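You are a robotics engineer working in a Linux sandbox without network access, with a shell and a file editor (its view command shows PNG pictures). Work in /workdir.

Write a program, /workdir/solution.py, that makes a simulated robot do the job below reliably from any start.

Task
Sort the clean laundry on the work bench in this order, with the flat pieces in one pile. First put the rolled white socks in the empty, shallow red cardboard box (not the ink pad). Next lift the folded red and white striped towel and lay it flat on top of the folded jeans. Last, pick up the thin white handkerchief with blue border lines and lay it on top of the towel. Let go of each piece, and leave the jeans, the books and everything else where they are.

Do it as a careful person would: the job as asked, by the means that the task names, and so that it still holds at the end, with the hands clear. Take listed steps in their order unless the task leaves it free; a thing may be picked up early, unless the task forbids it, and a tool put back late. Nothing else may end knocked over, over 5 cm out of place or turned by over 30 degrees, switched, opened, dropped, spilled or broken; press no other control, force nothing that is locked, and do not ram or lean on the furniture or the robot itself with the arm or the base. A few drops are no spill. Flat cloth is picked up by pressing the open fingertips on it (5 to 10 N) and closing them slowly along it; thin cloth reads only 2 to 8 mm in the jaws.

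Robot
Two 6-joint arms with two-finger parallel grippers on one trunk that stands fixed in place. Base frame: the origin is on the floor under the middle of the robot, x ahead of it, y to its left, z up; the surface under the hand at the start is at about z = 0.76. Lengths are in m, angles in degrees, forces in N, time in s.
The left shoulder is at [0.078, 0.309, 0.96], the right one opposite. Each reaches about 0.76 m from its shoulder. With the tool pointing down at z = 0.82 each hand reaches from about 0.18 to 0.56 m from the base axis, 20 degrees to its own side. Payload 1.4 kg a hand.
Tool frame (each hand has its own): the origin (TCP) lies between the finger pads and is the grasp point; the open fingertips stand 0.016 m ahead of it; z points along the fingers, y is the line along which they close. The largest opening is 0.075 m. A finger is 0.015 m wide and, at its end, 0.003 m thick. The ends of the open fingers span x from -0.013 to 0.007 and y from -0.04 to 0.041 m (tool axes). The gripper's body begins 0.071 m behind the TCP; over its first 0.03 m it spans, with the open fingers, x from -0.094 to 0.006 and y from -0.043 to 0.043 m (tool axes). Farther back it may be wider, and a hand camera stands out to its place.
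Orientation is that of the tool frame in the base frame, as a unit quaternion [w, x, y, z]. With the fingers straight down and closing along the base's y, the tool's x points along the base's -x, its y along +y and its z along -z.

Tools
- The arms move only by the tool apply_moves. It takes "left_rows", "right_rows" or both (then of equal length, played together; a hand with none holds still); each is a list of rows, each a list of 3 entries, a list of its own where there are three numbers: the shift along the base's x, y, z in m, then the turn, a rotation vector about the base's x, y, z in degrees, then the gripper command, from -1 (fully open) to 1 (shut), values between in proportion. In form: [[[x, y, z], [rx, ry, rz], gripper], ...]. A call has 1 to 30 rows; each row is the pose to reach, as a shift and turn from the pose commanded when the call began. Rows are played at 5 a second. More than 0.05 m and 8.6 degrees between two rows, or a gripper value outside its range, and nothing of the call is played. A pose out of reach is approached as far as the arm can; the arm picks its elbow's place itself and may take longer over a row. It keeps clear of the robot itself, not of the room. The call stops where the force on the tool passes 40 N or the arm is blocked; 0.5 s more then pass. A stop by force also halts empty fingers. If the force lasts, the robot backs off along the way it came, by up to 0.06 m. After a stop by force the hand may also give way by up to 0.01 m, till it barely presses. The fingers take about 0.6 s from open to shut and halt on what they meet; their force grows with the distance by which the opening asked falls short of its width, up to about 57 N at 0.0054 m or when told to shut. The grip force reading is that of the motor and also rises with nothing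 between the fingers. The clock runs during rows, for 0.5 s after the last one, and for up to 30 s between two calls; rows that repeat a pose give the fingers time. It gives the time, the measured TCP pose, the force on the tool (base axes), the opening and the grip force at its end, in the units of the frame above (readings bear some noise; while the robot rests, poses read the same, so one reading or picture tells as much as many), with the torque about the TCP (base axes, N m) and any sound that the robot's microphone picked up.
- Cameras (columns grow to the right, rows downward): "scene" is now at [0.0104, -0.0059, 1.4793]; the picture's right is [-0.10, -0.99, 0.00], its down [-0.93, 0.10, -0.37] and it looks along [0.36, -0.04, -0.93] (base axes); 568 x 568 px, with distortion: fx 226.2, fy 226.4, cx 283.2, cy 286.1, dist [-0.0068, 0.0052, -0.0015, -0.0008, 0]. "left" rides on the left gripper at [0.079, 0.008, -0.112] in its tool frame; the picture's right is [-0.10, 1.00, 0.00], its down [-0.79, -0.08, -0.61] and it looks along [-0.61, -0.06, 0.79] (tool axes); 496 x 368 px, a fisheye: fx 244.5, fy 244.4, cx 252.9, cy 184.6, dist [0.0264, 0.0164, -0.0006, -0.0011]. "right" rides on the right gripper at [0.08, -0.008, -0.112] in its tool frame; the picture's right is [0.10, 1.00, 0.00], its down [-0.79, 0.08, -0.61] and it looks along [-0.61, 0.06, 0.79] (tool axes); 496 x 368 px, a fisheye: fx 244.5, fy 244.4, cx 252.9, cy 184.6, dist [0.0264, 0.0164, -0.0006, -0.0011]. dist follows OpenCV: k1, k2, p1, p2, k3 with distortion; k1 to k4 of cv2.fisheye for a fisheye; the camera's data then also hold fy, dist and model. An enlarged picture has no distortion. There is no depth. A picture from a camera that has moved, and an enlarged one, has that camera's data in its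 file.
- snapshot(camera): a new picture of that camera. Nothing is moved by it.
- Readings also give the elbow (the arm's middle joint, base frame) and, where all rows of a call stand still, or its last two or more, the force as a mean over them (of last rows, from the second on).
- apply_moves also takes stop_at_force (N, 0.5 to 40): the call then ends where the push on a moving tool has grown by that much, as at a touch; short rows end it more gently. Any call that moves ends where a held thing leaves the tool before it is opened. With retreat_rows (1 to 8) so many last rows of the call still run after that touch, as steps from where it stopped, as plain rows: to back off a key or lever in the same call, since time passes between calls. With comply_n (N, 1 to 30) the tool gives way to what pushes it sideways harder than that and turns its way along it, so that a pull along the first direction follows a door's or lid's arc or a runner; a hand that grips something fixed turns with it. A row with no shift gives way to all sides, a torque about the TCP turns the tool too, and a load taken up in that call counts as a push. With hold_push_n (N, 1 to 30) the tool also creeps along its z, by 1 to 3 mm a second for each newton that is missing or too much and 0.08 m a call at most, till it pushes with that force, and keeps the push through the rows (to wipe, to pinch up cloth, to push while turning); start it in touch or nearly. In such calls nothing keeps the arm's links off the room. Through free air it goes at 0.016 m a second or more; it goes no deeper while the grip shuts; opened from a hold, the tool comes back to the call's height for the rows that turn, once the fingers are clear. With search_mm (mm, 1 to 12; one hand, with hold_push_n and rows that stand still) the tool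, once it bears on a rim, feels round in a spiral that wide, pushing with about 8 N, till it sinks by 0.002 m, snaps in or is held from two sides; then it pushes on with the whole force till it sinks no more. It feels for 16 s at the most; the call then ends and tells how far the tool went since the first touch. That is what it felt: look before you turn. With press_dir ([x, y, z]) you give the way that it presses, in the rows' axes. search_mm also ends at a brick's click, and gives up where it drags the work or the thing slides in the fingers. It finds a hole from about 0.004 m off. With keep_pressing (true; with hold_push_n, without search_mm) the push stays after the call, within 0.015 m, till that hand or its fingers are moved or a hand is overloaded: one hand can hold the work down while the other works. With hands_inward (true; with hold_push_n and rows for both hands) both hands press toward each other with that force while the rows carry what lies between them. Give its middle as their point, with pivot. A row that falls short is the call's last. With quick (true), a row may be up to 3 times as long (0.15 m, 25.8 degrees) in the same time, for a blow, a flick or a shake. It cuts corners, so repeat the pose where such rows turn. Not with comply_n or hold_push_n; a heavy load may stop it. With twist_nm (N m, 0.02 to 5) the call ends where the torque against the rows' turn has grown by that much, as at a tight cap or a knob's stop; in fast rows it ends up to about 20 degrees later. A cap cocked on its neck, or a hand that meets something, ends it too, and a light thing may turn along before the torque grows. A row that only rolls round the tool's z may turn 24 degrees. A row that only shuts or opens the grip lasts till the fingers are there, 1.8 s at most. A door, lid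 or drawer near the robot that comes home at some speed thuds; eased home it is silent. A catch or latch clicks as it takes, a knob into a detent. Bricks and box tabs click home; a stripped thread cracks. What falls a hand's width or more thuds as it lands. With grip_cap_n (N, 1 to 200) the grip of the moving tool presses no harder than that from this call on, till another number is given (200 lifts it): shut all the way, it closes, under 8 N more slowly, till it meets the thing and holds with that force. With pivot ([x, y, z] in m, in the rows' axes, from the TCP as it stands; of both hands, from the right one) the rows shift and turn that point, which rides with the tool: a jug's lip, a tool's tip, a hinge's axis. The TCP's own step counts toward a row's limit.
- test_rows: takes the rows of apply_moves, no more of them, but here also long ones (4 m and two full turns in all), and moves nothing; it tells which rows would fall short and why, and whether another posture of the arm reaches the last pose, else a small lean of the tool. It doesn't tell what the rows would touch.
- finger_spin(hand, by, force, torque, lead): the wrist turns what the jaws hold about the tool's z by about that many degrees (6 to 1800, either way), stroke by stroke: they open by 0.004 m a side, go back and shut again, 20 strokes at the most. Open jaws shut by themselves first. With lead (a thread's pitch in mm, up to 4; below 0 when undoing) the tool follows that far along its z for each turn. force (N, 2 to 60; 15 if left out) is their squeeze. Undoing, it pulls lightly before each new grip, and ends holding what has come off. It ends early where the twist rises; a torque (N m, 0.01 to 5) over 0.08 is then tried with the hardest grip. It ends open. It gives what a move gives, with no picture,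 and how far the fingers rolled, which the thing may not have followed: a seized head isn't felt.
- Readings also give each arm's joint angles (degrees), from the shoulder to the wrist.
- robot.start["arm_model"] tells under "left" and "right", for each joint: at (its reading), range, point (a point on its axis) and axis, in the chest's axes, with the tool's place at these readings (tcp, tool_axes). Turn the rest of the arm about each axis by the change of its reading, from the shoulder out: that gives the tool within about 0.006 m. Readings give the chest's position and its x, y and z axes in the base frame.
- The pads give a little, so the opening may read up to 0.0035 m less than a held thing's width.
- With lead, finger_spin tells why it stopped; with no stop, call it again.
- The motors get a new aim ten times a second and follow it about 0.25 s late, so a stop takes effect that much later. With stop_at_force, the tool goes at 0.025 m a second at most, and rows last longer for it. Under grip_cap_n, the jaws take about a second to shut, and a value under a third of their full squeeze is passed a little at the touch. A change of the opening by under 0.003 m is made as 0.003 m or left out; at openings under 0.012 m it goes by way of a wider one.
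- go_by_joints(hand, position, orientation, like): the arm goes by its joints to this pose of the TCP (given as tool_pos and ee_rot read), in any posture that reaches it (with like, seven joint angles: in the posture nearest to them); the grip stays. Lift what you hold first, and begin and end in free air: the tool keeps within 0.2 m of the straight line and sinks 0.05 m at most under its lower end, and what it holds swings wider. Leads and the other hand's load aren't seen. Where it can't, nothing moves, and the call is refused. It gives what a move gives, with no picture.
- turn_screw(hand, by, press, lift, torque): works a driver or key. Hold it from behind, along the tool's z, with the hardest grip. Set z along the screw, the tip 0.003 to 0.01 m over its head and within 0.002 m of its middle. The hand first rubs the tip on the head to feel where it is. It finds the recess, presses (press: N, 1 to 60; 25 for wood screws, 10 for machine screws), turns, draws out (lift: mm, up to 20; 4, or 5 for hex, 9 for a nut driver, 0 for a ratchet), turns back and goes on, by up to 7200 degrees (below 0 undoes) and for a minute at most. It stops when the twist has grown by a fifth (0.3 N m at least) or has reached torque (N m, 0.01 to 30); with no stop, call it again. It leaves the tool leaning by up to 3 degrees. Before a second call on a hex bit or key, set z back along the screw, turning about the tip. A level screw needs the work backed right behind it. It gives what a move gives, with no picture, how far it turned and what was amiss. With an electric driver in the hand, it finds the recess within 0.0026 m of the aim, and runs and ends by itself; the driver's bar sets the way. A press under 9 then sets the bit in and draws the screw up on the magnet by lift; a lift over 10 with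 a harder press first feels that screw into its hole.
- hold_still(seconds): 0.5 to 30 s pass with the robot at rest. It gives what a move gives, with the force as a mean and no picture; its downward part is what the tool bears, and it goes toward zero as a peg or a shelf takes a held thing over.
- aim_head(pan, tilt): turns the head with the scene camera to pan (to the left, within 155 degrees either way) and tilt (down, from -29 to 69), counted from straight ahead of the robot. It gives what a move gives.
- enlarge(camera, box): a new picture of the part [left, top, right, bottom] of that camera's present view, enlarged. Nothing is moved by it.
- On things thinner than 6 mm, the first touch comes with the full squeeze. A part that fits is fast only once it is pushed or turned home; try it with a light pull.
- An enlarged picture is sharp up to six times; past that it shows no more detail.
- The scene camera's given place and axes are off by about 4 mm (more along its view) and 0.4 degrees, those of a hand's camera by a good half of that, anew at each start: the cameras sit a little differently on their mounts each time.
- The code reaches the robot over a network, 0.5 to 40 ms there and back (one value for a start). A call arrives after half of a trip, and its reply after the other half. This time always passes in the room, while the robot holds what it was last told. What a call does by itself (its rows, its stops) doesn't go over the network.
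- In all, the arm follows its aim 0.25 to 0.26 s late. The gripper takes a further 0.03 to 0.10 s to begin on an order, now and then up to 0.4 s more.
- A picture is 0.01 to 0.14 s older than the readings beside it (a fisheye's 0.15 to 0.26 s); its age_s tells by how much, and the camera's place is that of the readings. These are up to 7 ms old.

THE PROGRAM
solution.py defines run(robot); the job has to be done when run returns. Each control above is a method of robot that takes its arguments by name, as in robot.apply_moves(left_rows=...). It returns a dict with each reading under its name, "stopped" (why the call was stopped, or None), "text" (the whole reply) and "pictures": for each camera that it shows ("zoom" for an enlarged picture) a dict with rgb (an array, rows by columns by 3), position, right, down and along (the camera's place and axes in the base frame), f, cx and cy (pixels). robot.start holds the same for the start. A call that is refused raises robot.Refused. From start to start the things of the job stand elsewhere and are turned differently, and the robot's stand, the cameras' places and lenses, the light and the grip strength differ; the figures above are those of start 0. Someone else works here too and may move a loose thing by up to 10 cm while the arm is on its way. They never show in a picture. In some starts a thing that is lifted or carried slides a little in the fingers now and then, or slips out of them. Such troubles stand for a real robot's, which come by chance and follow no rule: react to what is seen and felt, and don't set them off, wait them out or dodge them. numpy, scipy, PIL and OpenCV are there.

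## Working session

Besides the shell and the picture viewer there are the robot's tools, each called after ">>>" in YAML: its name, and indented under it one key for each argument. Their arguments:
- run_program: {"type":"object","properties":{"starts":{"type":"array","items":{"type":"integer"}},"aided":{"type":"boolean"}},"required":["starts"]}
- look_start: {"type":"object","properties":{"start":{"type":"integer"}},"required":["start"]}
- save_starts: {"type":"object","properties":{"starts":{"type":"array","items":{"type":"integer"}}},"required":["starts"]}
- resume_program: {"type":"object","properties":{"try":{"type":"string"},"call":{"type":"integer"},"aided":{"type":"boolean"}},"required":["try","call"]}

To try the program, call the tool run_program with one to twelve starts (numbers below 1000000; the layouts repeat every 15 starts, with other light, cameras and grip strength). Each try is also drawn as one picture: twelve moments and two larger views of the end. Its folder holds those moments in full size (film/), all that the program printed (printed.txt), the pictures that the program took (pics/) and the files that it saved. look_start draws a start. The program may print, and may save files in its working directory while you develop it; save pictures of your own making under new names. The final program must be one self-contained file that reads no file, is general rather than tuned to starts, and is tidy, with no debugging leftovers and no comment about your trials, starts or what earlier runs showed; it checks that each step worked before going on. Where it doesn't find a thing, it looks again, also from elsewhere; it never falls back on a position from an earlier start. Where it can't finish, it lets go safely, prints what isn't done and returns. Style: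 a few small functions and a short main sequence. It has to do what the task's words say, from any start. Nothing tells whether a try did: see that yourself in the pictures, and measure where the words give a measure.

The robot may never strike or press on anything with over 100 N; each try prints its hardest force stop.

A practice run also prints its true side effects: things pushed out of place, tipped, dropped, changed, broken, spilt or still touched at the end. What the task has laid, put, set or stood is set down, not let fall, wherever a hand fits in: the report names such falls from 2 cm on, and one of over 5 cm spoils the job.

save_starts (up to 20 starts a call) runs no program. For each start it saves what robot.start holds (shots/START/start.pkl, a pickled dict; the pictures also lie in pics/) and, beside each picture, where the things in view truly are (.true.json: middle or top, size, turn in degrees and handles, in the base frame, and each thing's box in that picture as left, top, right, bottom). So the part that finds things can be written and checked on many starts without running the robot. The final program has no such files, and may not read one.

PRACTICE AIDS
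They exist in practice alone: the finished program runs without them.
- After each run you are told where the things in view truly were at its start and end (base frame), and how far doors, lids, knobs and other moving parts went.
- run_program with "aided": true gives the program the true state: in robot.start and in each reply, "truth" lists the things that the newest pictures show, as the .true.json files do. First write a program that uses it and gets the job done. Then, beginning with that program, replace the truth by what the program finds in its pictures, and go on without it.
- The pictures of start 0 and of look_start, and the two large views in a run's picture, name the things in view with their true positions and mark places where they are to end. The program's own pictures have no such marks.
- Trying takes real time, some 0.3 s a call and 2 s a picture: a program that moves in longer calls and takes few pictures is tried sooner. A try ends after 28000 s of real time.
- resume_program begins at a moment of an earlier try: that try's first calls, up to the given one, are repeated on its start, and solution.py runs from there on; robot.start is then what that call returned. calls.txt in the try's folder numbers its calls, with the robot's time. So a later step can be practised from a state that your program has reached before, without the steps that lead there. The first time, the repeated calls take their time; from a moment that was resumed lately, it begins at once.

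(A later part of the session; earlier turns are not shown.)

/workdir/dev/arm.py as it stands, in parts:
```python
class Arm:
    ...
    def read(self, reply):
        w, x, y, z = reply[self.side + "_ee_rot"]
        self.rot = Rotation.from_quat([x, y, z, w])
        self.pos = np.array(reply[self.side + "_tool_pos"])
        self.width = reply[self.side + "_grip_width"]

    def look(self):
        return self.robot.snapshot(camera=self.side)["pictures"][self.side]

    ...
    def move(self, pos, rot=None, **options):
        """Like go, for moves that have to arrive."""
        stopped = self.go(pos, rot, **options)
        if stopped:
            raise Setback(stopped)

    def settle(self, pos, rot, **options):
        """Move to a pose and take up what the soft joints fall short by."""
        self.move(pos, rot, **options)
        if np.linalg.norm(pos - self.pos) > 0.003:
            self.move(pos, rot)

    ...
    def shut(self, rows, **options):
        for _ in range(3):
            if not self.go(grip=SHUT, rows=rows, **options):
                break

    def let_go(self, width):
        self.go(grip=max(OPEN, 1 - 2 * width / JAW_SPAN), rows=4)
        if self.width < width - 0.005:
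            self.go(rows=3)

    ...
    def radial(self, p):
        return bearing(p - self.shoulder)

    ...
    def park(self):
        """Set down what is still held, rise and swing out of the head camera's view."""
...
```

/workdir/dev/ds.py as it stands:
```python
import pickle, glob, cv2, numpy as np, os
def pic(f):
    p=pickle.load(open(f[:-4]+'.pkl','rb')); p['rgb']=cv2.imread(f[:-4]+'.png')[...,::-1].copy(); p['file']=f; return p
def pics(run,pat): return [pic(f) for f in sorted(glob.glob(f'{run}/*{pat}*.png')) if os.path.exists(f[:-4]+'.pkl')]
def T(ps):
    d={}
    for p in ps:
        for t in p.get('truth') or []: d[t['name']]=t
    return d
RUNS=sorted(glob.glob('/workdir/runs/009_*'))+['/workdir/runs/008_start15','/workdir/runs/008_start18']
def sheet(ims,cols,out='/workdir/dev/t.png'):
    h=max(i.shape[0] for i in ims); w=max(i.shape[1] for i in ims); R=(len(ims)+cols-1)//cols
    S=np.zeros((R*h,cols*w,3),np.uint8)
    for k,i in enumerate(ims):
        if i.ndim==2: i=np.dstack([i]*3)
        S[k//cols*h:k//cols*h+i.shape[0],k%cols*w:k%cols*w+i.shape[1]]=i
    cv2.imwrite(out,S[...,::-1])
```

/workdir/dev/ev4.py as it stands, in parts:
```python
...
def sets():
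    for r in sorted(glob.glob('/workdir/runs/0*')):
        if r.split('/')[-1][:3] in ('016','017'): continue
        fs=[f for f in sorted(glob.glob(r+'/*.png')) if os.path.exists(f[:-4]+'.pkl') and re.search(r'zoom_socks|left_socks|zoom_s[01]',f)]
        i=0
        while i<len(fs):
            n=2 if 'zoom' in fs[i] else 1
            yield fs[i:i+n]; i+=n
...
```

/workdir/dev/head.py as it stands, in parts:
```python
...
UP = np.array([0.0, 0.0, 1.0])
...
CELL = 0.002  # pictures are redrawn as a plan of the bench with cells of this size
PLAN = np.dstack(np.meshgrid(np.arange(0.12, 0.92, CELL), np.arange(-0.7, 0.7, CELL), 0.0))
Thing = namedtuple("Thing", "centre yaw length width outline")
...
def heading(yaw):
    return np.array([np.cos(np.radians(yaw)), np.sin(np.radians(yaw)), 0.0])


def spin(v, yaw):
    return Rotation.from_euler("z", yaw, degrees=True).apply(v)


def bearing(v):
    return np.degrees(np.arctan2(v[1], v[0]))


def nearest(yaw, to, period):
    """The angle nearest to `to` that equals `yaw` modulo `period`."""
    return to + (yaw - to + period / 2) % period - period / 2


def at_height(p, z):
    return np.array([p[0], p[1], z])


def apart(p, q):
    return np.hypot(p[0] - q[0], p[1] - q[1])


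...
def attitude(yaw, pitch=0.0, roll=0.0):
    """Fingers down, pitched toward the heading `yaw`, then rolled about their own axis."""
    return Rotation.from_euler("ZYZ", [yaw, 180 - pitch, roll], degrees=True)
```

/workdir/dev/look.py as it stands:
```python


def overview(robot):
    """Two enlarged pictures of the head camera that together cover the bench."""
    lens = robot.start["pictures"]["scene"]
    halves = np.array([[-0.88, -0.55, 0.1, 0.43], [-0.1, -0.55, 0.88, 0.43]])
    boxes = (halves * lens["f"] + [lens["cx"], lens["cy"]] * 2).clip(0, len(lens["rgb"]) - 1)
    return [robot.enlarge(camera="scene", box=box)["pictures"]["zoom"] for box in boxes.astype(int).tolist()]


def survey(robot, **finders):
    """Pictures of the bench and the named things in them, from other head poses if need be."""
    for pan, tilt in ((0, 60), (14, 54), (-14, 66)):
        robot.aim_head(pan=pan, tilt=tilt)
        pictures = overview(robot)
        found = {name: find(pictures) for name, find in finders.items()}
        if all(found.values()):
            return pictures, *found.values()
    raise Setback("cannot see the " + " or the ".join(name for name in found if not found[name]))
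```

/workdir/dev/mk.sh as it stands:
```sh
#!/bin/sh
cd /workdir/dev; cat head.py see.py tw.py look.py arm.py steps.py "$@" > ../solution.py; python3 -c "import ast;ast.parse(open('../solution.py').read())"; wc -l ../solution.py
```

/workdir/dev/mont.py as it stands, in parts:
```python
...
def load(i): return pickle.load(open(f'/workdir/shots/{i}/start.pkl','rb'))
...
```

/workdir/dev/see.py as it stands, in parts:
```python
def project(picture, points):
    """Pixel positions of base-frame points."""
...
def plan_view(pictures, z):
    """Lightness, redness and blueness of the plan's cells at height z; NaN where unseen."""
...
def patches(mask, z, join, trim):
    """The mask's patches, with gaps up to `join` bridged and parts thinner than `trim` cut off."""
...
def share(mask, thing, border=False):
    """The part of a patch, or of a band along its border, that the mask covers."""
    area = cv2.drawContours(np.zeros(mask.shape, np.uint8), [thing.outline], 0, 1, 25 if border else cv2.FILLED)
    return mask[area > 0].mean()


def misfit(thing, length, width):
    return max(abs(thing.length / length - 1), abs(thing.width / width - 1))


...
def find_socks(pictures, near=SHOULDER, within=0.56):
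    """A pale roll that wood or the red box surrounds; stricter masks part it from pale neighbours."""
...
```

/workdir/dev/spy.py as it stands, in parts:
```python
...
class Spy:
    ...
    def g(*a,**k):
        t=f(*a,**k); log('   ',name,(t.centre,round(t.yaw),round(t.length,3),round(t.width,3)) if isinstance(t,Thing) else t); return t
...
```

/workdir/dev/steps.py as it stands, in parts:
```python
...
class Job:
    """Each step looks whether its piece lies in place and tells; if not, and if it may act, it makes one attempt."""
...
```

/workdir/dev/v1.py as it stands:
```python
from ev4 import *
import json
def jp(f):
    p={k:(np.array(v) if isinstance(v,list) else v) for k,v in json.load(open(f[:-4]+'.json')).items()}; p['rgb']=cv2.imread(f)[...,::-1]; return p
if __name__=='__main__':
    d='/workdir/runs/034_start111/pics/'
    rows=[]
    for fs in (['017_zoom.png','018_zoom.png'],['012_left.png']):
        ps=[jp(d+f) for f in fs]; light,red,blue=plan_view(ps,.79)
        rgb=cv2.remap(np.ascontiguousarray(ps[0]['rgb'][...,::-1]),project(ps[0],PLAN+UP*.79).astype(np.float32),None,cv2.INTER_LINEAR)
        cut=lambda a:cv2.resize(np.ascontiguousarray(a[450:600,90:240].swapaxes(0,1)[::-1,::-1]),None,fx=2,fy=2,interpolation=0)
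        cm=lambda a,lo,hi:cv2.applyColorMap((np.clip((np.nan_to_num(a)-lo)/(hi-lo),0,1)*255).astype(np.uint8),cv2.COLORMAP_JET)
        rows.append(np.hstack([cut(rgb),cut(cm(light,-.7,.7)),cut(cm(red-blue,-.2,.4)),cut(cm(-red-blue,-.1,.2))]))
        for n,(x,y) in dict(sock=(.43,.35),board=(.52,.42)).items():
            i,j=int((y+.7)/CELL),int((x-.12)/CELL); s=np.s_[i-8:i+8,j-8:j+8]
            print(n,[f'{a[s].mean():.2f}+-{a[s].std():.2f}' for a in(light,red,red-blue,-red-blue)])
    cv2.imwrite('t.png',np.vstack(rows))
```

View /workdir/dev/t.png

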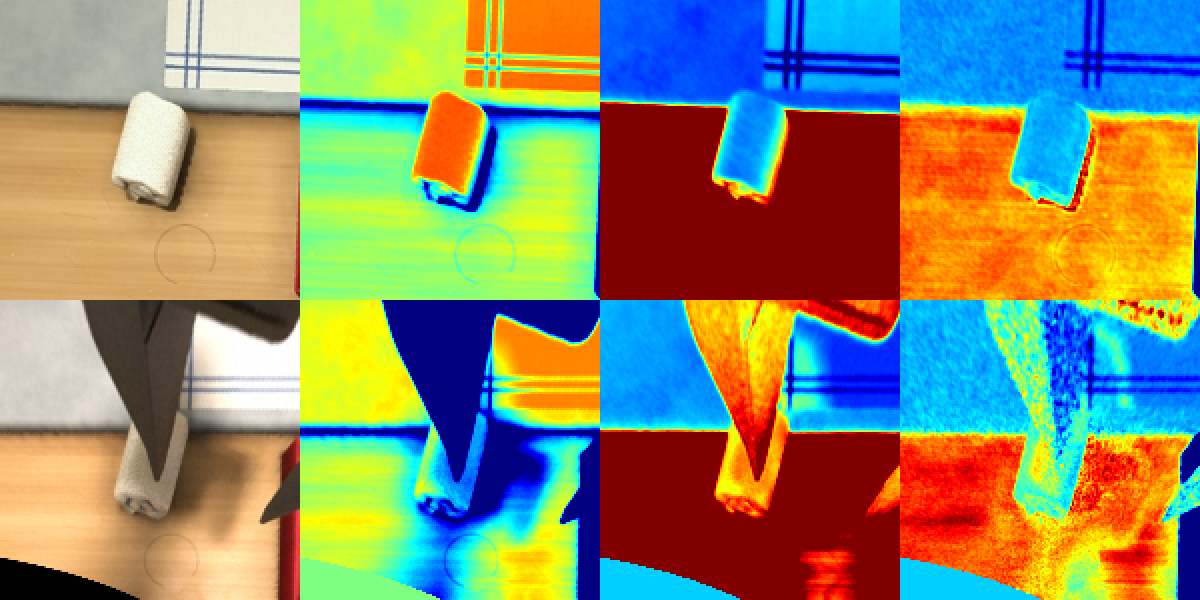

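```bash
cd /workdir/dev; cat > v2.py <<'E'
from v1 import *
d='/workdir/runs/034_start111/pics/'
ps=[jp(d+f) for f in ['017_zoom.png','018_zoom.png']]; z=.79; light,red,blue=plan_view(ps,z)
warmth, green = red - blue, -red - blue
pale = (warmth < 0.3) & (green < 0.11) & (light > -0.7)
for k,strict in enumerate((True, warmth < 0.2, green < 0.08, green < 0.05, red > 0, warmth < 0.1, light > 0.05, light > 0.3,light>.2,warmth>-.04)):
    for t in patches(pale&strict,z,.008,.024):
        if apart(t.centre,(.44,.35))<.25: print(k,t.centre.round(3),round(t.yaw),round(t.length,3),round(t.width,3),round(misfit(t,.105,.063),2),round(share(warmth>.3,t,True),2))
E
python3 v2.py
cat > x9.py <<'E'


def run(robot):
    job=Job(robot); arm=job.left; arm.park(); job.right.park()
    rng=np.random.default_rng(int(robot.start['pictures']['scene']['rgb'].sum())%100000)
    def heads():
        robot.aim_head(pan=0,tilt=60); robot.tag='socks'; overview(robot); robot.tag=''
        t=robot.T['rolled socks']; return Thing(at_height(t['centre'],.79),t['yaw'],.1,.06,None)
    s=heads()
    c=np.array(robot.T['handkerchief']['corners'] if 'corners' in robot.T['handkerchief'] else [v for k,v in robot.T['handkerchief'].items() if 'corner' in k][0])
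    side=heading(bearing(c[0]-c[1])); fw=np.cross(side,UP); edge=(c[0]+c[1])/2-fw*.016
    box=robot.T['red box']; bc=np.array(box['centre'])
    for k in range(4):
        for _ in range(300):
            a=[0,45,90,rng.uniform(0,180)][k]+rng.uniform(-12,12); a*=rng.choice([-1,1])
            ext=.05*abs(np.sin(np.radians(a)))+.03*abs(np.cos(np.radians(a)))
            if k<3: p=edge+side*rng.uniform(-.02,.2)-fw*(ext+rng.uniform(.004,.012)); yaw=bearing(side)+a
            else: p=bc+heading(rng.uniform(60,120))*rng.uniform(.09,.17); yaw=a
            rb=((bc[0]*1e3,bc[1]*1e3),(116+24,173+24),box['yaw']); rs=lambda m:((p[0]*1e3,p[1]*1e3),(100+m,66+m),float(yaw))
            if not cv2.rotatedRectangleIntersection(rb,rs(0))[0] and (k<3 or cv2.rotatedRectangleIntersection(rb,rs(12))[0] and (edge-p)@fw>.06): break
        R=lambda t:attitude(nearest(t.yaw,arm.radial(t.centre),180))
        def view(s):
            robot.tag='socks'
            for h,n in((.13,.025),(.07,.005)):
                arm.settle(s.centre+UP*h+at_height(rng.uniform(-n,n,2),0),R(s)); arm.look()
            robot.tag=''
        if k: view(s)
        else: arm.settle(s.centre+UP*.1,R(s))
        arm.settle(s.centre+UP*.06,R(s)); arm.settle(s.centre,R(s),step=.015); arm.shut(6,grip_cap_n=25)
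        arm.move(arm.pos+UP*.07); g=Thing(at_height(p,.79),yaw,0,0,None)
        arm.settle(g.centre+UP*.06,R(g)); arm.settle(g.centre,R(g),step=.012); arm.let_go(.071); arm.move(arm.pos+UP*.1); arm.park()
        s=heads()
    view(s)
E
sh mk.sh x9.py spy.py; python3 -c "
import pickle;p=pickle.load(open('/workdir/runs/033_start77/01_zoom_socks.pkl','rb'));print([t for t in p['truth'] if t['name'] in('handkerchief','red box','table ironing board')])"
```

```text
0 [0.396 0.589 0.79 ] 20 0.657 0.212 5.26 0.2
0 [0.651 0.301 0.79 ] 176 0.509 0.494 6.84 0.43
1 [0.395 0.59  0.79 ] 19 0.657 0.21 5.25 0.2
1 [0.653 0.3   0.79 ] 176 0.503 0.492 6.81 0.41
2 [0.651 0.301 0.79 ] 176 0.509 0.494 6.84 0.42
3 [0.65 0.3  0.79] 175 0.507 0.495 6.86 0.42
5 [0.654 0.299 0.79 ] 175 0.494 0.493 6.82 0.39
6 [0.605 0.261 0.79 ] 107 0.439 0.329 4.22 0.27
7 [0.46 0.35 0.79] 164 0.09 0.053 0.15 0.33
7 [0.616 0.208 0.79 ] 87 0.244 0.22 2.5 0.01
8 [0.459 0.349 0.79 ] 164 0.092 0.057 0.12 0.35
8 [0.631 0.207 0.79 ] 178 0.252 0.247 2.93 0.08
9 [0.396 0.589 0.79 ] 20 0.657 0.212 5.26 0.2
9 [0.445 0.332 0.79 ] 171 0.095 0.037 0.42 0.38
606 ../solution.py
[{'name': 'red box', 'top': [0.414, 0.122, 0.764], 'size': [0.106, 0.164], 'yaw': -7.0}, {'name': 'handkerchief', 'centre': [0.705, 0.15, 0.779], 'corners': [[0.828, 0.028, 0.779], [0.832, 0.27, 0.781], [0.583, 0.278, 0.779], [0.58, 0.029, 0.78]], 'top_z': 0.789, 'own_corners': [[0.583, 0.278, 0.779], [0.58, 0.029, 0.78], [0.828, 0.028, 0.779], [0.832, 0.27, 0.781]], 'lies_open': 1.0}]
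```

```bash
cd /workdir/dev; python3 - <<'E'
import re
s=open('x9.py').read()
s=re.sub(r"    c=np.array\(.*\n","    c=np.array(robot.T['handkerchief']['own_corners'])\n",s,1)
open('x9.py','w').write(s)
E
sh mk.sh x9.py spy.py
```

```text
606 ../solution.py<stdin>:3: DeprecationWarning: 'count' is passed as positional argument
```

>>> run_program:
  starts: [111,75,82,43,109,106,107,110]
  aided: true

```text
start 111: the program ran to its end; ended at 102 s after 89 calls; force stops 0; side effects: none; picture: runs/035_start111/film.png
truly, at the start (base frame, m): rolled socks middle [0.38, 0.308, 0.79], turned 157.0 degrees; red box top [0.385, 0.149, 0.764], turned -92.0 degrees; folded tea towel middle [0.414, -0.401, 0.858], turned -92.0 degrees; folded jeans middle [0.375, -0.136, 0.776], turned -96.0 degrees; handkerchief middle [0.633, 0.214, 0.779], its own corners [[0.513, 0.343, 0.779], [0.506, 0.095, 0.78], [0.754, 0.09, 0.779], [0.762, 0.332, 0.781]], 100% lying open; red card box middle [0.385, 0.149, 0.773], turned -92.0 degrees; book middle [0.424, -0.393, 0.835], turned -92.0 degrees; book middle [0.424, -0.393, 0.805], turned -92.0 degrees; book middle [0.424, -0.393, 0.775], turned -92.0 degrees; left bench drawer middle [0.437, 0.232, 0.645], slid to 0.0 (shut 0.0, open 0.32); right bench drawer middle [0.414, -0.377, 0.645], slid to 0.0 (shut 0.0, open 0.32); rubber stamp middle [0.677, -0.312, 0.799], turned -92.0 degrees; table ironing board middle [0.637, 0.315, 0.769], turned -92.0 degrees; cassette middle [0.513, -0.546, 0.764], turned -102.0 degrees
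truly, at the end (base frame, m): rolled socks middle [0.406, 0.263, 0.793], turned 159.0 degrees; red box top [0.385, 0.149, 0.764], turned -92.0 degrees; folded tea towel middle [0.414, -0.401, 0.858], turned -92.0 degrees; folded jeans middle [0.375, -0.136, 0.776], turned -96.0 degrees; handkerchief middle [0.633, 0.214, 0.779], its own corners [[0.513, 0.343, 0.779], [0.506, 0.095, 0.78], [0.754, 0.09, 0.779], [0.762, 0.332, 0.781]], 100% lying open; red card box middle [0.385, 0.149, 0.773], turned -92.0 degrees; left bench drawer middle [0.437, 0.232, 0.645], slid to 0.0 (shut 0.0, open 0.32); table ironing board middle [0.637, 0.315, 0.769], turned -92.0 degrees; recipe card middle [0.271, -0.607, 0.761], turned -92.0 degrees; book middle [0.424, -0.393, 0.835], turned -92.0 degrees; book middle [0.424, -0.393, 0.805], turned -92.0 degrees; recipe card middle [0.376, -0.611, 0.761], turned -92.0 degrees; book middle [0.424, -0.393, 0.775], turned -92.0 degrees; iron heat dial middle [0.717, 0.448, 0.909], turned to 0.0 degrees (shut 0.0, open 270.0); cassette middle [0.513, -0.546, 0.764], turned -102.0 degrees; iron middle [0.717, 0.451, 0.921], turned -101.0 degrees
truly, parts that move: left bench drawer slides from 0 (shut) to 320 (open) mm: 0 at the start, 0 to 0 on the way, 0 at the end; right bench drawer slides from 0 (shut) to 320 (open) mm: 0 at the start, 0 to 0 on the way, 0 at the end; iron heat dial turns from 0 (shut) to 270 (open) degrees: 0 at the start, 0 to 0 on the way, 0 at the end

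start 75: the program crashed; ended at 97 s after 79 calls; force stops 2, the hardest at 43 N; side effects: red box was pushed out of place; socks is still touched; red box was dropped, not set down; picture: runs/035_start75/film.png
truly, at the start (base frame, m): rolled socks middle [0.379, 0.4, 0.79], turned -140.0 degrees; red box top [0.373, 0.214, 0.764], turned -162.0 degrees; folded tea towel middle [0.416, -0.457, 0.858], turned -90.0 degrees; folded jeans middle [0.444, -0.179, 0.776], turned 95.0 degrees; handkerchief middle [0.607, 0.167, 0.779], its own corners [[0.481, 0.291, 0.779], [0.485, 0.042, 0.78], [0.733, 0.049, 0.779], [0.73, 0.29, 0.781]], 100% lying open; red card box middle [0.373, 0.214, 0.773], turned -162.0 degrees; book middle [0.426, -0.448, 0.835], turned -90.0 degrees; book middle [0.426, -0.448, 0.805], turned -90.0 degrees; book middle [0.426, -0.448, 0.775], turned -90.0 degrees; iron middle [0.68, 0.408, 0.921], turned -98.0 degrees; iron heat dial middle [0.68, 0.404, 0.909], turned to 0.0 degrees (shut 0.0, open 270.0); table ironing board middle [0.606, 0.268, 0.769], turned -90.0 degrees
truly, at the end (base frame, m): rolled socks middle [0.311, 0.36, 0.817], turned 172.0 degrees; red box top [0.272, 0.431, 0.764], turned -98.0 degrees; folded tea towel middle [0.416, -0.457, 0.858], turned -90.0 degrees; folded jeans middle [0.444, -0.179, 0.776], turned 95.0 degrees; handkerchief middle [0.607, 0.167, 0.779], its own corners [[0.481, 0.291, 0.779], [0.486, 0.042, 0.78], [0.733, 0.049, 0.779], [0.73, 0.29, 0.781]], 100% lying open; red card box middle [0.272, 0.431, 0.773], turned -98.0 degrees; left bench drawer middle [0.411, 0.176, 0.645], slid to 0.0 (shut 0.0, open 0.32); book middle [0.426, -0.448, 0.835], turned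 -90.0 degrees; book middle [0.426, -0.448, 0.805], turned -90.0 degrees; table ironing board middle [0.606, 0.268, 0.769], turned -90.0 degrees; recipe card middle [0.282, -0.669, 0.761], turned -90.0 degrees; book middle [0.426, -0.448, 0.775], turned -90.0 degrees; recipe card middle [0.387, -0.669, 0.761], turned -90.0 degrees; iron heat dial middle [0.68, 0.404, 0.909], turned to 0.0 degrees (shut 0.0, open 270.0); iron middle [0.68, 0.408, 0.921], turned -98.0 degrees; cassette middle [0.522, -0.598, 0.764], turned -100.0 degrees
truly, parts that move: iron heat dial turns from 0 (shut) to 270 (open) degrees: 0 at the start, 0 to 0 on the way, 0 at the end; right bench drawer slides from 0 (shut) to 320 (open) mm: 0 at the start, 0 to 0 on the way, 0 at the end; left bench drawer slides from 0 (shut) to 320 (open) mm: 0 at the start, 0 to 0 on the way, 0 at the end
Traceback (most recent call last):
  File "solution.py", line 606, in run
    def run(robot): _run(Spy(robot))
                    ~~~~^^^^^^^^^^^^
  File "solution.py", line 560, in run
    arm.settle(g.centre+UP*.06,R(g)); arm.settle(g.centre,R(g),step=.012); arm.let_go(.071); arm.move(arm.pos+UP*.1); arm.park()
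                                      ~~~~~~~~~~^^^^^^^^^^^^^^^^^^^^^^^^^
  File "solution.py", line 273, in settle
    self.move(pos, rot)
    ~~~~~~~~~^^^^^^^^^^
  File "solution.py", line 267, in move
    raise Setback(stopped)
<run_path>.Setback: stopped in row 1 (left hand): the force on the tool passed its limit at 43 N (the readings are from after the stop); the commanded pose is now the measured one

start 82: the program ran to its end; ended at 104 s after 93 calls; force stops 0; side effects: none; picture: runs/035_start82/film.png
truly, at the start (base frame, m): rolled socks middle [0.319, 0.375, 0.79], turned 75.0 degrees; red box top [0.365, 0.226, 0.764], turned -178.0 degrees; folded tea towel middle [0.438, -0.336, 0.858], turned -88.0 degrees; folded jeans middle [0.447, -0.058, 0.776], turned -87.0 degrees; handkerchief middle [0.607, 0.294, 0.779], its own corners [[0.477, 0.413, 0.779], [0.49, 0.165, 0.78], [0.737, 0.181, 0.779], [0.726, 0.422, 0.781]], 100% lying open; red card box middle [0.365, 0.226, 0.773], turned -178.0 degrees; book middle [0.447, -0.327, 0.835], turned -88.0 degrees; book middle [0.447, -0.327, 0.805], turned -88.0 degrees; book middle [0.447, -0.327, 0.775], turned -88.0 degrees; left bench drawer middle [0.41, 0.297, 0.645], slid to 0.0 (shut 0.0, open 0.32); right bench drawer middle [0.436, -0.313, 0.645], slid to 0.0 (shut 0.0, open 0.32)
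truly, at the end (base frame, m): rolled socks middle [0.335, 0.394, 0.79], turned -21.0 degrees; red box top [0.365, 0.22, 0.764], turned -179.0 degrees; folded tea towel middle [0.438, -0.336, 0.858], turned -88.0 degrees; folded jeans middle [0.447, -0.058, 0.776], turned -87.0 degrees; handkerchief middle [0.607, 0.294, 0.779], its own corners [[0.477, 0.413, 0.779], [0.49, 0.165, 0.78], [0.737, 0.181, 0.779], [0.726, 0.422, 0.781]], 100% lying open; red card box middle [0.365, 0.22, 0.773], turned -179.0 degrees; left bench drawer middle [0.41, 0.297, 0.645], slid to 0.0 (shut 0.0, open 0.32); recipe card middle [0.312, -0.553, 0.761], turned -88.0 degrees; table ironing board middle [0.602, 0.395, 0.769], turned -88.0 degrees; recipe card middle [0.417, -0.549, 0.761], turned -88.0 degrees; book middle [0.447, -0.327, 0.835], turned -88.0 degrees; book middle [0.447, -0.327, 0.805], turned -88.0 degrees; iron heat dial middle [0.671, 0.534, 0.909], turned to 0.0 degrees (shut 0.0, open 270.0); book middle [0.447, -0.327, 0.775], turned -88.0 degrees; iron middle [0.671, 0.537, 0.921], turned -96.0 degrees; cassette middle [0.549, -0.473, 0.764], turned -98.0 degrees
truly, parts that move: left bench drawer slides from 0 (shut) to 320 (open) mm: 0 at the start, 0 to 0 on the way, 0 at the end; right bench drawer slides from 0 (shut) to 320 (open) mm: 0 at the start, 0 to 0 on the way, 0 at the end; iron heat dial turns from 0 (shut) to 270 (open) degrees: 0 at the start, 0 to 0 on the way, 0 at the end

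start 43: the program ran to its end; ended at 106 s after 91 calls; force stops 0; side effects: none; picture: runs/035_start43/film.png
truly, at the start (base frame, m): rolled socks middle [0.329, 0.309, 0.79], turned -138.0 degrees; red box top [0.333, 0.138, 0.764], turned -101.0 degrees; folded tea towel middle [0.362, -0.402, 0.858], turned -95.0 degrees; folded jeans middle [0.399, -0.102, 0.776], turned -92.0 degrees; handkerchief middle [0.612, 0.201, 0.779], its own corners [[0.499, 0.336, 0.779], [0.48, 0.088, 0.78], [0.727, 0.071, 0.779], [0.747, 0.311, 0.781]], 100% lying open; red card box middle [0.333, 0.138, 0.773], turned -101.0 degrees; book middle [0.373, -0.395, 0.835], turned -95.0 degrees; book middle [0.373, -0.395, 0.805], turned -95.0 degrees; book middle [0.373, -0.395, 0.775], turned -95.0 degrees; rubber stamp middle [0.63, -0.327, 0.799], turned -95.0 degrees; right bench drawer middle [0.364, -0.379, 0.645], slid to 0.0 (shut 0.0, open 0.32); left bench drawer middle [0.418, 0.229, 0.645], slid to 0.0 (shut 0.0, open 0.32); sponge middle [0.682, -0.081, 0.776]; cassette middle [0.454, -0.553, 0.764], turned -105.0 degrees
truly, at the end (base frame, m): rolled socks middle [0.384, 0.26, 0.79], turned -109.0 degrees; red box top [0.333, 0.138, 0.764], turned -101.0 degrees; folded tea towel middle [0.362, -0.402, 0.858], turned -95.0 degrees; folded jeans middle [0.399, -0.102, 0.776], turned -92.0 degrees; handkerchief middle [0.612, 0.201, 0.779], its own corners [[0.499, 0.336, 0.779], [0.48, 0.088, 0.78], [0.727, 0.071, 0.779], [0.747, 0.312, 0.781]], 100% lying open; red card box middle [0.333, 0.138, 0.773], turned -101.0 degrees; left bench drawer middle [0.418, 0.229, 0.645], slid to 0.0 (shut 0.0, open 0.32); book middle [0.373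, -0.395, 0.835], turned -95.0 degrees; table ironing board middle [0.621, 0.301, 0.769], turned -95.0 degrees; book middle [0.373, -0.395, 0.805], turned -95.0 degrees; recipe card middle [0.209, -0.601, 0.761], turned -95.0 degrees; recipe card middle [0.313, -0.61, 0.761], turned -95.0 degrees; book middle [0.373, -0.395, 0.775], turned -95.0 degrees; cassette middle [0.454, -0.553, 0.764], turned -105.0 degrees; iron heat dial middle [0.708, 0.43, 0.909], turned to 0.0 degrees (shut 0.0, open 270.0); cassette middle [0.438, -0.682, 0.764], turned -87.0 degrees
truly, parts that move: right bench drawer slides from 0 (shut) to 320 (open) mm: 0 at the start, 0 to 0 on the way, 0 at the end; left bench drawer slides from 0 (shut) to 320 (open) mm: 0 at the start, 0 to 0 on the way, 0 at the end; disc player play key slides from 0 (shut) to 2 (open) mm: -0 at the start, -0 to -0 on the way, -0 at the end; disc player skip key slides from 0 (shut) to 2 (open) mm: -0 at the start, -0 to -0 on the way, -0 at the end; iron heat dial turns from 0 (shut) to 270 (open) degrees: 0 at the start, 0 to 0 on the way, 0 at the end; disc player open catch slides from 0 (shut) to 6 (open) mm: -0 at the start, -0 to -0 on the way, -0 at the end

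start 109: the program ran to its end; ended at 107 s after 96 calls; force stops 0; side effects: none; picture: runs/035_start109/film.png
truly, at the start (base frame, m): rolled socks middle [0.382, 0.45, 0.79], turned 91.0 degrees; red box top [0.301, 0.178, 0.764], turned 63.0 degrees; folded tea towel middle [0.366, -0.39, 0.858], turned -95.0 degrees; folded jeans middle [0.432, -0.086, 0.776], turned -95.0 degrees; handkerchief middle [0.613, 0.214, 0.779], its own corners [[0.499, 0.349, 0.779], [0.481, 0.101, 0.78], [0.728, 0.085, 0.779], [0.747, 0.326, 0.781]], 100% lying open; book middle [0.377, -0.382, 0.835], turned -95.0 degrees; book middle [0.377, -0.382, 0.805], turned -95.0 degrees; book middle [0.377, -0.382, 0.775], turned -95.0 degrees; red card box middle [0.301, 0.178, 0.773], turned 63.0 degrees; right bench drawer middle [0.367, -0.366, 0.645], slid to 0.0 (shut 0.0, open 0.32); rubber stamp middle [0.633, -0.314, 0.799], turned -95.0 degrees; left bench drawer middle [0.419, 0.241, 0.645], slid to 0.0 (shut 0.0, open 0.32); table ironing board middle [0.622, 0.314, 0.769], turned -95.0 degrees
truly, at the end (base frame, m): rolled socks middle [0.241, 0.336, 0.79], turned 91.0 degrees; red box top [0.301, 0.178, 0.764], turned 63.0 degrees; folded tea towel middle [0.366, -0.39, 0.858], turned -95.0 degrees; folded jeans middle [0.432, -0.086, 0.776], turned -95.0 degrees; handkerchief middle [0.613, 0.214, 0.779], its own corners [[0.499, 0.349, 0.779], [0.481, 0.101, 0.78], [0.728, 0.085, 0.779], [0.747, 0.326, 0.781]], 100% lying open; red card box middle [0.301, 0.178, 0.773], turned 63.0 degrees; book middle [0.377, -0.382, 0.835], turned -95.0 degrees; recipe card middle [0.213, -0.589, 0.761], turned -95.0 degrees; book middle [0.377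, -0.382, 0.805], turned -95.0 degrees; recipe card middle [0.318, -0.598, 0.761], turned -95.0 degrees; left bench drawer middle [0.419, 0.241, 0.645], slid to 0.0 (shut 0.0, open 0.32); book middle [0.377, -0.382, 0.775], turned -95.0 degrees; cassette middle [0.458, -0.54, 0.764], turned -105.0 degrees; cassette middle [0.442, -0.669, 0.764], turned -87.0 degrees; table ironing board middle [0.622, 0.314, 0.769], turned -95.0 degrees; disc player play key middle [0.589, -0.536, 0.801], slid to -0.0 (shut 0.0, open 0.002)
truly, parts that move: right bench drawer slides from 0 (shut) to 320 (open) mm: 0 at the start, 0 to 0 on the way, 0 at the end; left bench drawer slides from 0 (shut) to 320 (open) mm: 0 at the start, 0 to 0 on the way, 0 at the end; disc player play key slides from 0 (shut) to 2 (open) mm: -0 at the start, -0 to -0 on the way, -0 at the end; disc player skip key slides from 0 (shut) to 2 (open) mm: -0 at the start, -0 to -0 on the way, -0 at the end; iron heat dial turns from 0 (shut) to 270 (open) degrees: 0 at the start, 0 to 0 on the way, 0 at the end

start 106: the program ran to its end; ended at 107 s after 91 calls; force stops 0; side effects: none; picture: runs/035_start106/film.png
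truly, at the start (base frame, m): rolled socks middle [0.288, 0.479, 0.79], turned 70.0 degrees; red box top [0.278, 0.299, 0.764], turned 99.0 degrees; folded tea towel middle [0.448, -0.309, 0.858], turned -87.0 degrees; folded jeans middle [0.47, 0.002, 0.776], turned -87.0 degrees; handkerchief middle [0.606, 0.325, 0.779], its own corners [[0.474, 0.441, 0.779], [0.491, 0.193, 0.78], [0.739, 0.213, 0.779], [0.723, 0.454, 0.781]], 100% lying open; red card box middle [0.278, 0.299, 0.773], turned 99.0 degrees; book middle [0.458, -0.299, 0.835], turned -87.0 degrees; left bench drawer middle [0.41, 0.324, 0.645], slid to 0.0 (shut 0.0, open 0.32); book middle [0.458, -0.299, 0.805], turned -87.0 degrees; book middle [0.458, -0.299, 0.775], turned -87.0 degrees; table ironing board middle [0.6, 0.425, 0.769], turned -87.0 degrees
truly, at the end (base frame, m): rolled socks middle [0.353, 0.446, 0.79], turned 52.0 degrees; red box top [0.278, 0.299, 0.764], turned 99.0 degrees; folded tea towel middle [0.448, -0.309, 0.858], turned -87.0 degrees; folded jeans middle [0.47, 0.002, 0.776], turned -87.0 degrees; handkerchief middle [0.606, 0.325, 0.779], its own corners [[0.474, 0.441, 0.779], [0.491, 0.193, 0.78], [0.739, 0.213, 0.779], [0.723, 0.454, 0.781]], 100% lying open; red card box middle [0.278, 0.299, 0.773], turned 99.0 degrees; left bench drawer middle [0.41, 0.324, 0.645], slid to 0.0 (shut 0.0, open 0.32); table ironing board middle [0.6, 0.425, 0.769], turned -87.0 degrees; recipe card middle [0.326, -0.528, 0.761], turned -87.0 degrees; recipe card middle [0.431, -0.521, 0.761], turned -87.0 degrees; iron heat dial middle [0.667, 0.566, 0.909], turned to 0.0 degrees (shut 0.0, open 270.0); book middle [0.458, -0.299, 0.835], turned -87.0 degrees; iron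 middle [0.666, 0.569, 0.921], turned -95.0 degrees; book middle [0.458, -0.299, 0.805], turned -87.0 degrees; book middle [0.458, -0.299, 0.775], turned -87.0 degrees; cassette middle [0.562, -0.444, 0.764], turned -97.0 degrees
truly, parts that move: left bench drawer slides from 0 (shut) to 320 (open) mm: 0 at the start, 0 to 0 on the way, 0 at the end; iron heat dial turns from 0 (shut) to 270 (open) degrees: 0 at the start, 0 to 0 on the way, 0 at the end

start 107: the program ran to its end; ended at 117 s after 95 calls; force stops 0; side effects: none; picture: runs/035_start107/film.png
truly, at the start (base frame, m): rolled socks middle [0.428, 0.284, 0.79], turned -115.0 degrees; red box top [0.414, 0.122, 0.764], turned -7.0 degrees; folded tea towel middle [0.494, -0.467, 0.858], turned -91.0 degrees; folded jeans middle [0.533, -0.17, 0.776], turned -96.0 degrees; handkerchief middle [0.705, 0.15, 0.779], its own corners [[0.583, 0.278, 0.779], [0.58, 0.029, 0.78], [0.828, 0.028, 0.779], [0.832, 0.27, 0.781]], 100% lying open; book middle [0.505, -0.459, 0.835], turned -91.0 degrees; book middle [0.505, -0.459, 0.805], turned -91.0 degrees; book middle [0.505, -0.459, 0.775], turned -91.0 degrees; red card box middle [0.414, 0.122, 0.773], turned -7.0 degrees; right bench drawer middle [0.494, -0.444, 0.645], slid to 0.0 (shut 0.0, open 0.32)
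truly, at the end (base frame, m): rolled socks middle [0.404, 0.28, 0.79], turned 121.0 degrees; red box top [0.414, 0.122, 0.764], turned -7.0 degrees; folded tea towel middle [0.494, -0.467, 0.858], turned -91.0 degrees; folded jeans middle [0.533, -0.17, 0.776], turned -96.0 degrees; handkerchief middle [0.705, 0.15, 0.779], its own corners [[0.583, 0.278, 0.779], [0.58, 0.029, 0.78], [0.828, 0.028, 0.779], [0.832, 0.27, 0.781]], 100% lying open; red card box middle [0.414, 0.122, 0.773], turned -7.0 degrees; left bench drawer middle [0.51, 0.166, 0.645], slid to 0.0 (shut 0.0, open 0.32); table ironing board middle [0.708, 0.251, 0.769], turned -91.0 degrees; book middle [0.505, -0.459, 0.835], turned -91.0 degrees; recipe card middle [0.354, -0.675, 0.761], turned -91.0 degrees; book middle [0.505, -0.459, 0.805], turned -91.0 degrees; book middle [0.505, -0.459, 0.775], turned -91.0 degrees; recipe card middle [0.459, -0.678, 0.761], turned -91.0 degrees; iron heat dial middle [0.786, 0.385, 0.909], turned to 0.0 degrees (shut 0.0, open 270.0); iron middle [0.786, 0.388, 0.921], turned -100.0 degrees
truly, parts that move: right bench drawer slides from 0 (shut) to 320 (open) mm: 0 at the start, 0 to 0 on the way, 0 at the end; left bench drawer slides from 0 (shut) to 320 (open) mm: 0 at the start, 0 to 0 on the way, 0 at the end; iron heat dial turns from 0 (shut) to 270 (open) degrees: 0 at the start, 0 to 0 on the way, 0 at the end

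start 110: the program ran to its end; ended at 100 s after 92 calls; force stops 0; side effects: none; picture: runs/035_start110/film.png
truly, at the start (base frame, m): rolled socks middle [0.298, 0.477, 0.79], turned 61.0 degrees; red box top [0.346, 0.26, 0.764], turned 2.0 degrees; folded tea towel middle [0.424, -0.3, 0.858], turned -86.0 degrees; folded jeans middle [0.398, -0.029, 0.776], turned -88.0 degrees; handkerchief middle [0.572, 0.336, 0.779], its own corners [[0.438, 0.451, 0.779], [0.459, 0.203, 0.78], [0.706, 0.227, 0.779], [0.686, 0.468, 0.781]], 100% lying open; red card box middle [0.346, 0.26, 0.773], turned 2.0 degrees; book middle [0.434, -0.29, 0.835], turned -86.0 degrees; book middle [0.434, -0.29, 0.805], turned -86.0 degrees; book middle [0.434, -0.29, 0.775], turned -86.0 degrees; left bench drawer middle [0.375, 0.332, 0.645], slid to 0.0 (shut 0.0, open 0.32); right bench drawer middle [0.422, -0.276, 0.645], slid to 0.0 (shut 0.0, open 0.32)
truly, at the end (base frame, m): rolled socks middle [0.361, 0.416, 0.79], turned 83.0 degrees; red box top [0.346, 0.26, 0.764], turned 2.0 degrees; folded tea towel middle [0.424, -0.3, 0.858], turned -86.0 degrees; folded jeans middle [0.398, -0.029, 0.776], turned -88.0 degrees; handkerchief middle [0.572, 0.336, 0.779], its own corners [[0.438, 0.451, 0.779], [0.459, 0.203, 0.78], [0.706, 0.227, 0.779], [0.686, 0.468, 0.781]], 100% lying open; red card box middle [0.346, 0.26, 0.773], turned 2.0 degrees; table ironing board middle [0.564, 0.436, 0.769], turned -86.0 degrees; recipe card middle [0.306, -0.521, 0.761], turned -86.0 degrees; iron heat dial middle [0.628, 0.578, 0.909], turned to 0.0 degrees (shut 0.0, open 270.0); recipe card middle [0.41, -0.513, 0.761], turned -86.0 degrees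; iron middle [0.628, 0.581, 0.921], turned -94.0 degrees; book middle [0.434, -0.29, 0.835], turned -86.0 degrees; book middle [0.434, -0.29, 0.805], turned -86.0 degrees; book middle [0.434, -0.29, 0.775], turned -86.0 degrees; cassette middle [0.54, -0.433, 0.764], turned -96.0 degrees; cassette middle [0.544, -0.563, 0.764], turned -78.0 degrees
truly, parts that move: left bench drawer slides from 0 (shut) to 320 (open) mm: 0 at the start, 0 to 0 on the way, 0 at the end; right bench drawer slides from 0 (shut) to 320 (open) mm: 0 at the start, 0 to 0 on the way, 0 at the end; iron heat dial turns from 0 (shut) to 270 (open) degrees: 0 at the start, 0 to 0 on the way, 0 at the end
```

```bash
cd /workdir/dev; grep -E 'TRUE.*(socks|box) \[|n=6 d=\[0. 0. 0' ../runs/035_start75/log.txt | cut -c1-110; cat > ev8.py <<'E'
from ev4 import *
if os.path.exists('fs_new.py') and 'old' not in sys.argv: exec(open('fs_new.py').read())
np.set_printoptions(precision=3,suppress=True)
cv2.setNumThreads(1)
def one(fs):
    ps=[pic(f) for f in fs]; tr=T(ps).get('rolled socks'); st=ps[0].get('state')
    if st and .02<st.get('left_grip_width',1)<.06: return
    import time; t0=time.process_time()
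    t=find_socks(ps,st['left_tool_pos'],.15) if 'left' in fs[0] and st and 'left_tool_pos' in st else find_socks(ps)
    return fs,t,tr,time.process_time()-t0
if __name__=='__main__':
    with Pool(4) as p: R=[r for r in p.map(one,[s for s in sets() if s[0][14:17]>=sys.argv[1]]) if r]
    pickle.dump(R,open('ev8_old.pkl' if 'old' in sys.argv else 'ev8.pkl','wb'))
    old={tuple(r[0]):r[1] for r in pickle.load(open('ev8_old.pkl','rb'))}
    E={'left':[],'zoom':[]}; N=[]
    for fs,t,tr,dt in R:
        f=fs[0][14:-10]
        if t is None: N.append(f); continue
        if tr:
            e=(t.centre-tr['centre'])[:2]; a=nearest(t.yaw-tr['yaw'],0,180); l=spin([*e,0],-tr['yaw'])[:2]*1e3; E['left' if 'left' in f else 'zoom'].append([*l,a])
            if np.hypot(*e)>.02 or abs(a)>15: print('ERR',f,l.round(),round(a))
        elif old.get(tuple(fs)) and apart(old[tuple(fs)].centre,t.centre)>.012: print('DIFF',f,old[tuple(fs)].centre,t.centre)
    print(len(R),'NONE',len(N),*N); print('time',np.mean([r[3] for r in R]))
    for k in E:
        if E[k]: print(k,len(E[k]),np.std(E[k],0),np.percentile(np.abs(E[k]),95,axis=0))
E
python3 ev8.py 000 old
```

```text
      TRUE 01_zoom_socks rolled socks [0.379, 0.4, 0.79] -140.0 0 
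      TRUE 01_zoom_socks red box [0.373, 0.214, 0.764] -162.0  
t=14.8 l n=6 d=[0. 0. 0.] g=1.0 -> [0.379 0.398 0.79 ] F[3.1, 1.6, 1.2] w=0.0426 q[-19, 34, 0, 104, 40, 89, 20
      TRUE 03_zoom_socks rolled socks [0.431, 0.329, 0.79] 96.0 8 
      TRUE 03_zoom_socks red box [0.366, 0.21, 0.764] -158.0  
t=43.6 l n=6 d=[0. 0. 0.] g=1.0 -> [0.432 0.328 0.791] F[1.0, -0.4, 1.8] w=0.0474 q[2, 34, 0, 104, 40, 90, -81
      TRUE 07_zoom_socks rolled socks [0.416, 0.282, 0.791] 149.0 19 
      TRUE 07_zoom_socks red box [0.26, 0.47, 1.038] -92.0  
      TRUE 08_zoom_socks red box [0.262, 0.466, 1.038] -98.0  
      TRUE 09_left_socks red box [0.272, 0.431, 0.764] -98.0  
t=70.6 l n=6 d=[0. 0. 0.] g=1.0 -> [0.416 0.283 0.789] F[-0.4, -0.8, 3.5] w=0.0438 q[5, 38, 0, 98, 43, 90, -25
      TRUE 11_zoom_socks rolled socks [0.408, 0.365, 0.791] 176.0 19 
t=91.6 l n=6 d=[0. 0. 0.] g=1.0 -> [0.408 0.365 0.79 ] F[3.3, 1.0, 4.0] w=0.0489 q[-8, 38, 0, 97, 43, 90, -12]
ERR 009_start36/05_left [-27.   7.] 0
ERR 015_start72/04_left [-10. -22.] -5
408 NONE 11 019_start75/05_left 019_start75/09_left 019_start82/05_left 033_start77/04_left 035_start106/03_zoom 035_start106/06_left 035_start107/07_zoom 035_start107/11_zoom 035_start111/11_zoom 035_start43/03_zoom 035_start43/11_zoom
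time 0.07000021337745098
left 142 [6.04  5.743 1.981] [13.005 11.842  3.268]
zoom 124 [6.733 4.84  1.328] [12.984 10.382  2.   ]
```

```bash
cd /workdir/dev; sed -n '/t=43.6/,/07_zoom/p' ../runs/035_start75/log.txt | cut -c1-130; cat > v3.py <<'E'
from ev4 import *
ims=[]
for f in sys.argv[1:]:
    f='/workdir/runs/'+f+'_socks.png'; ps=[pic(f)]; c=T(ps)['rolled socks']['centre']; light,red,blue=plan_view(ps,.79)
    i,j=int((c[1]+.7)/CELL),int((c[0]-.12)/CELL)
    rgb=cv2.remap(ps[0]['rgb'],project(ps[0],PLAN+UP*.79).astype(np.float32),None,cv2.INTER_LINEAR)
    cut=lambda a:cv2.resize(np.ascontiguousarray(a[i-50:i+50,j-50:j+50].swapaxes(0,1)[::-1,::-1]),None,fx=2,fy=2,interpolation=0)
    cm=lambda a,lo,hi:cv2.applyColorMap((np.clip((np.nan_to_num(a)-lo)/(hi-lo),0,1)*255).astype(np.uint8),cv2.COLORMAP_JET)[...,::-1]
    ims.append(np.vstack([cut(rgb),cut(cm(light,-.7,.7)),cut(cm(red-blue,-.2,.4))]))
sheet(ims,6)
E
python3 v3.py 035_start106/03_zoom 035_start106/06_left 035_start107/07_zoom 035_start107/11_zoom 035_start43/03_zoom 035_start43/11_zoom
```

```text
t=43.6 l n=6 d=[0. 0. 0.] g=1.0 -> [0.432 0.328 0.791] F[1.0, -0.4, 1.8] w=0.0474 q[2, 34, 0, 104, 40, 90, -81]
t=44.9 l n=2 d=[0.   0.   0.07] g=1.0 -> [0.428 0.328 0.852] F[-3.6, 0.1, -1.9] w=0.0435 q[2, 28, 0, 98, 54, 89, -81]
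t=46.8 l n=7 d=[-0.026 -0.051 -0.002] g=1.0 -> [0.401 0.278 0.853] F[-2.1, 1.6, -0.7] w=0.0429 q[7, 28, 0, 98, 53, 90, -30]
t=47.6 l n=1 d=[ 0.001 -0.001 -0.003] g=1.0 -> [0.402 0.277 0.852] F[-6.1, 1.1, -0.6] w=0.0429 q[7, 28, 0, 98, 52, 90, -30]
t=49.5 l n=6 d=[-0.     0.    -0.062] g=1.0 -> [0.409 0.276 0.817] F[1.4, -2.2, 13.0] w=0.0426 q[7, 32, 0, 101, 44, 90, -30]
t=50.8 l n=1 d=[-0.007  0.001 -0.027] g=1.0 -> [0.418 0.279 0.791] F[-0.5, -0.5, 15.1] w=0.0426 q[7, 35, 0, 102, 38, 91, -30]
t=52.1 l n=4 d=[0. 0. 0.] g=-0.9 -> [0.412 0.279 0.777] F[-1.2, -0.2, 0.9] w=0.0543 q[7, 37, 0, 102, 37, 91, -30] 
    ! stops so far: 1, the hardest at 40 N 
    ! stopped in row 3 (left hand): the force on the tool passed its limit at 40 N (the readings are from after the stop); the com
t=53.5 l n=3 d=[0. 0. 0.] g=-0.9 -> [0.415 0.28  0.778] F[3.2, 0.2, 0.2] w=0.0714 q[7, 37, 0, 102, 37, 91, -30] 
    ! stops so far: 1, the hardest at 40 N
t=54.6 l n=3 d=[0.  0.  0.1] g=-0.9 -> [0.41 0.28 0.87] F[4.0, 0.3, -2.2] w=0.0714 q[7, 28, 0, 94, 56, 91, -30] 
    ! stops so far: 1, the hardest at 40 N
t=55.9 l n=4 d=[-0.02   0.001  0.11 ] g=-0.9 -> [0.391 0.283 0.98 ] F[-2.9, 0.1, -4.0] w=0.0714 q[7, 21, 0, 79, 79, 91, -30] 
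    ! stops so far: 1, the hardest at 40 N
t=58.7 l n=11 d=[-0.171  0.217  0.04 ] g=-1.0 -> [0.218 0.497 1.025] F[0.3, -1.1, -1.1] w=0.0744 q[-50, -5, 0, 98, 74, 86, -15] 
    ! stops so far: 1, the hardest at 40 N
   pic 07_zoom_socks
```

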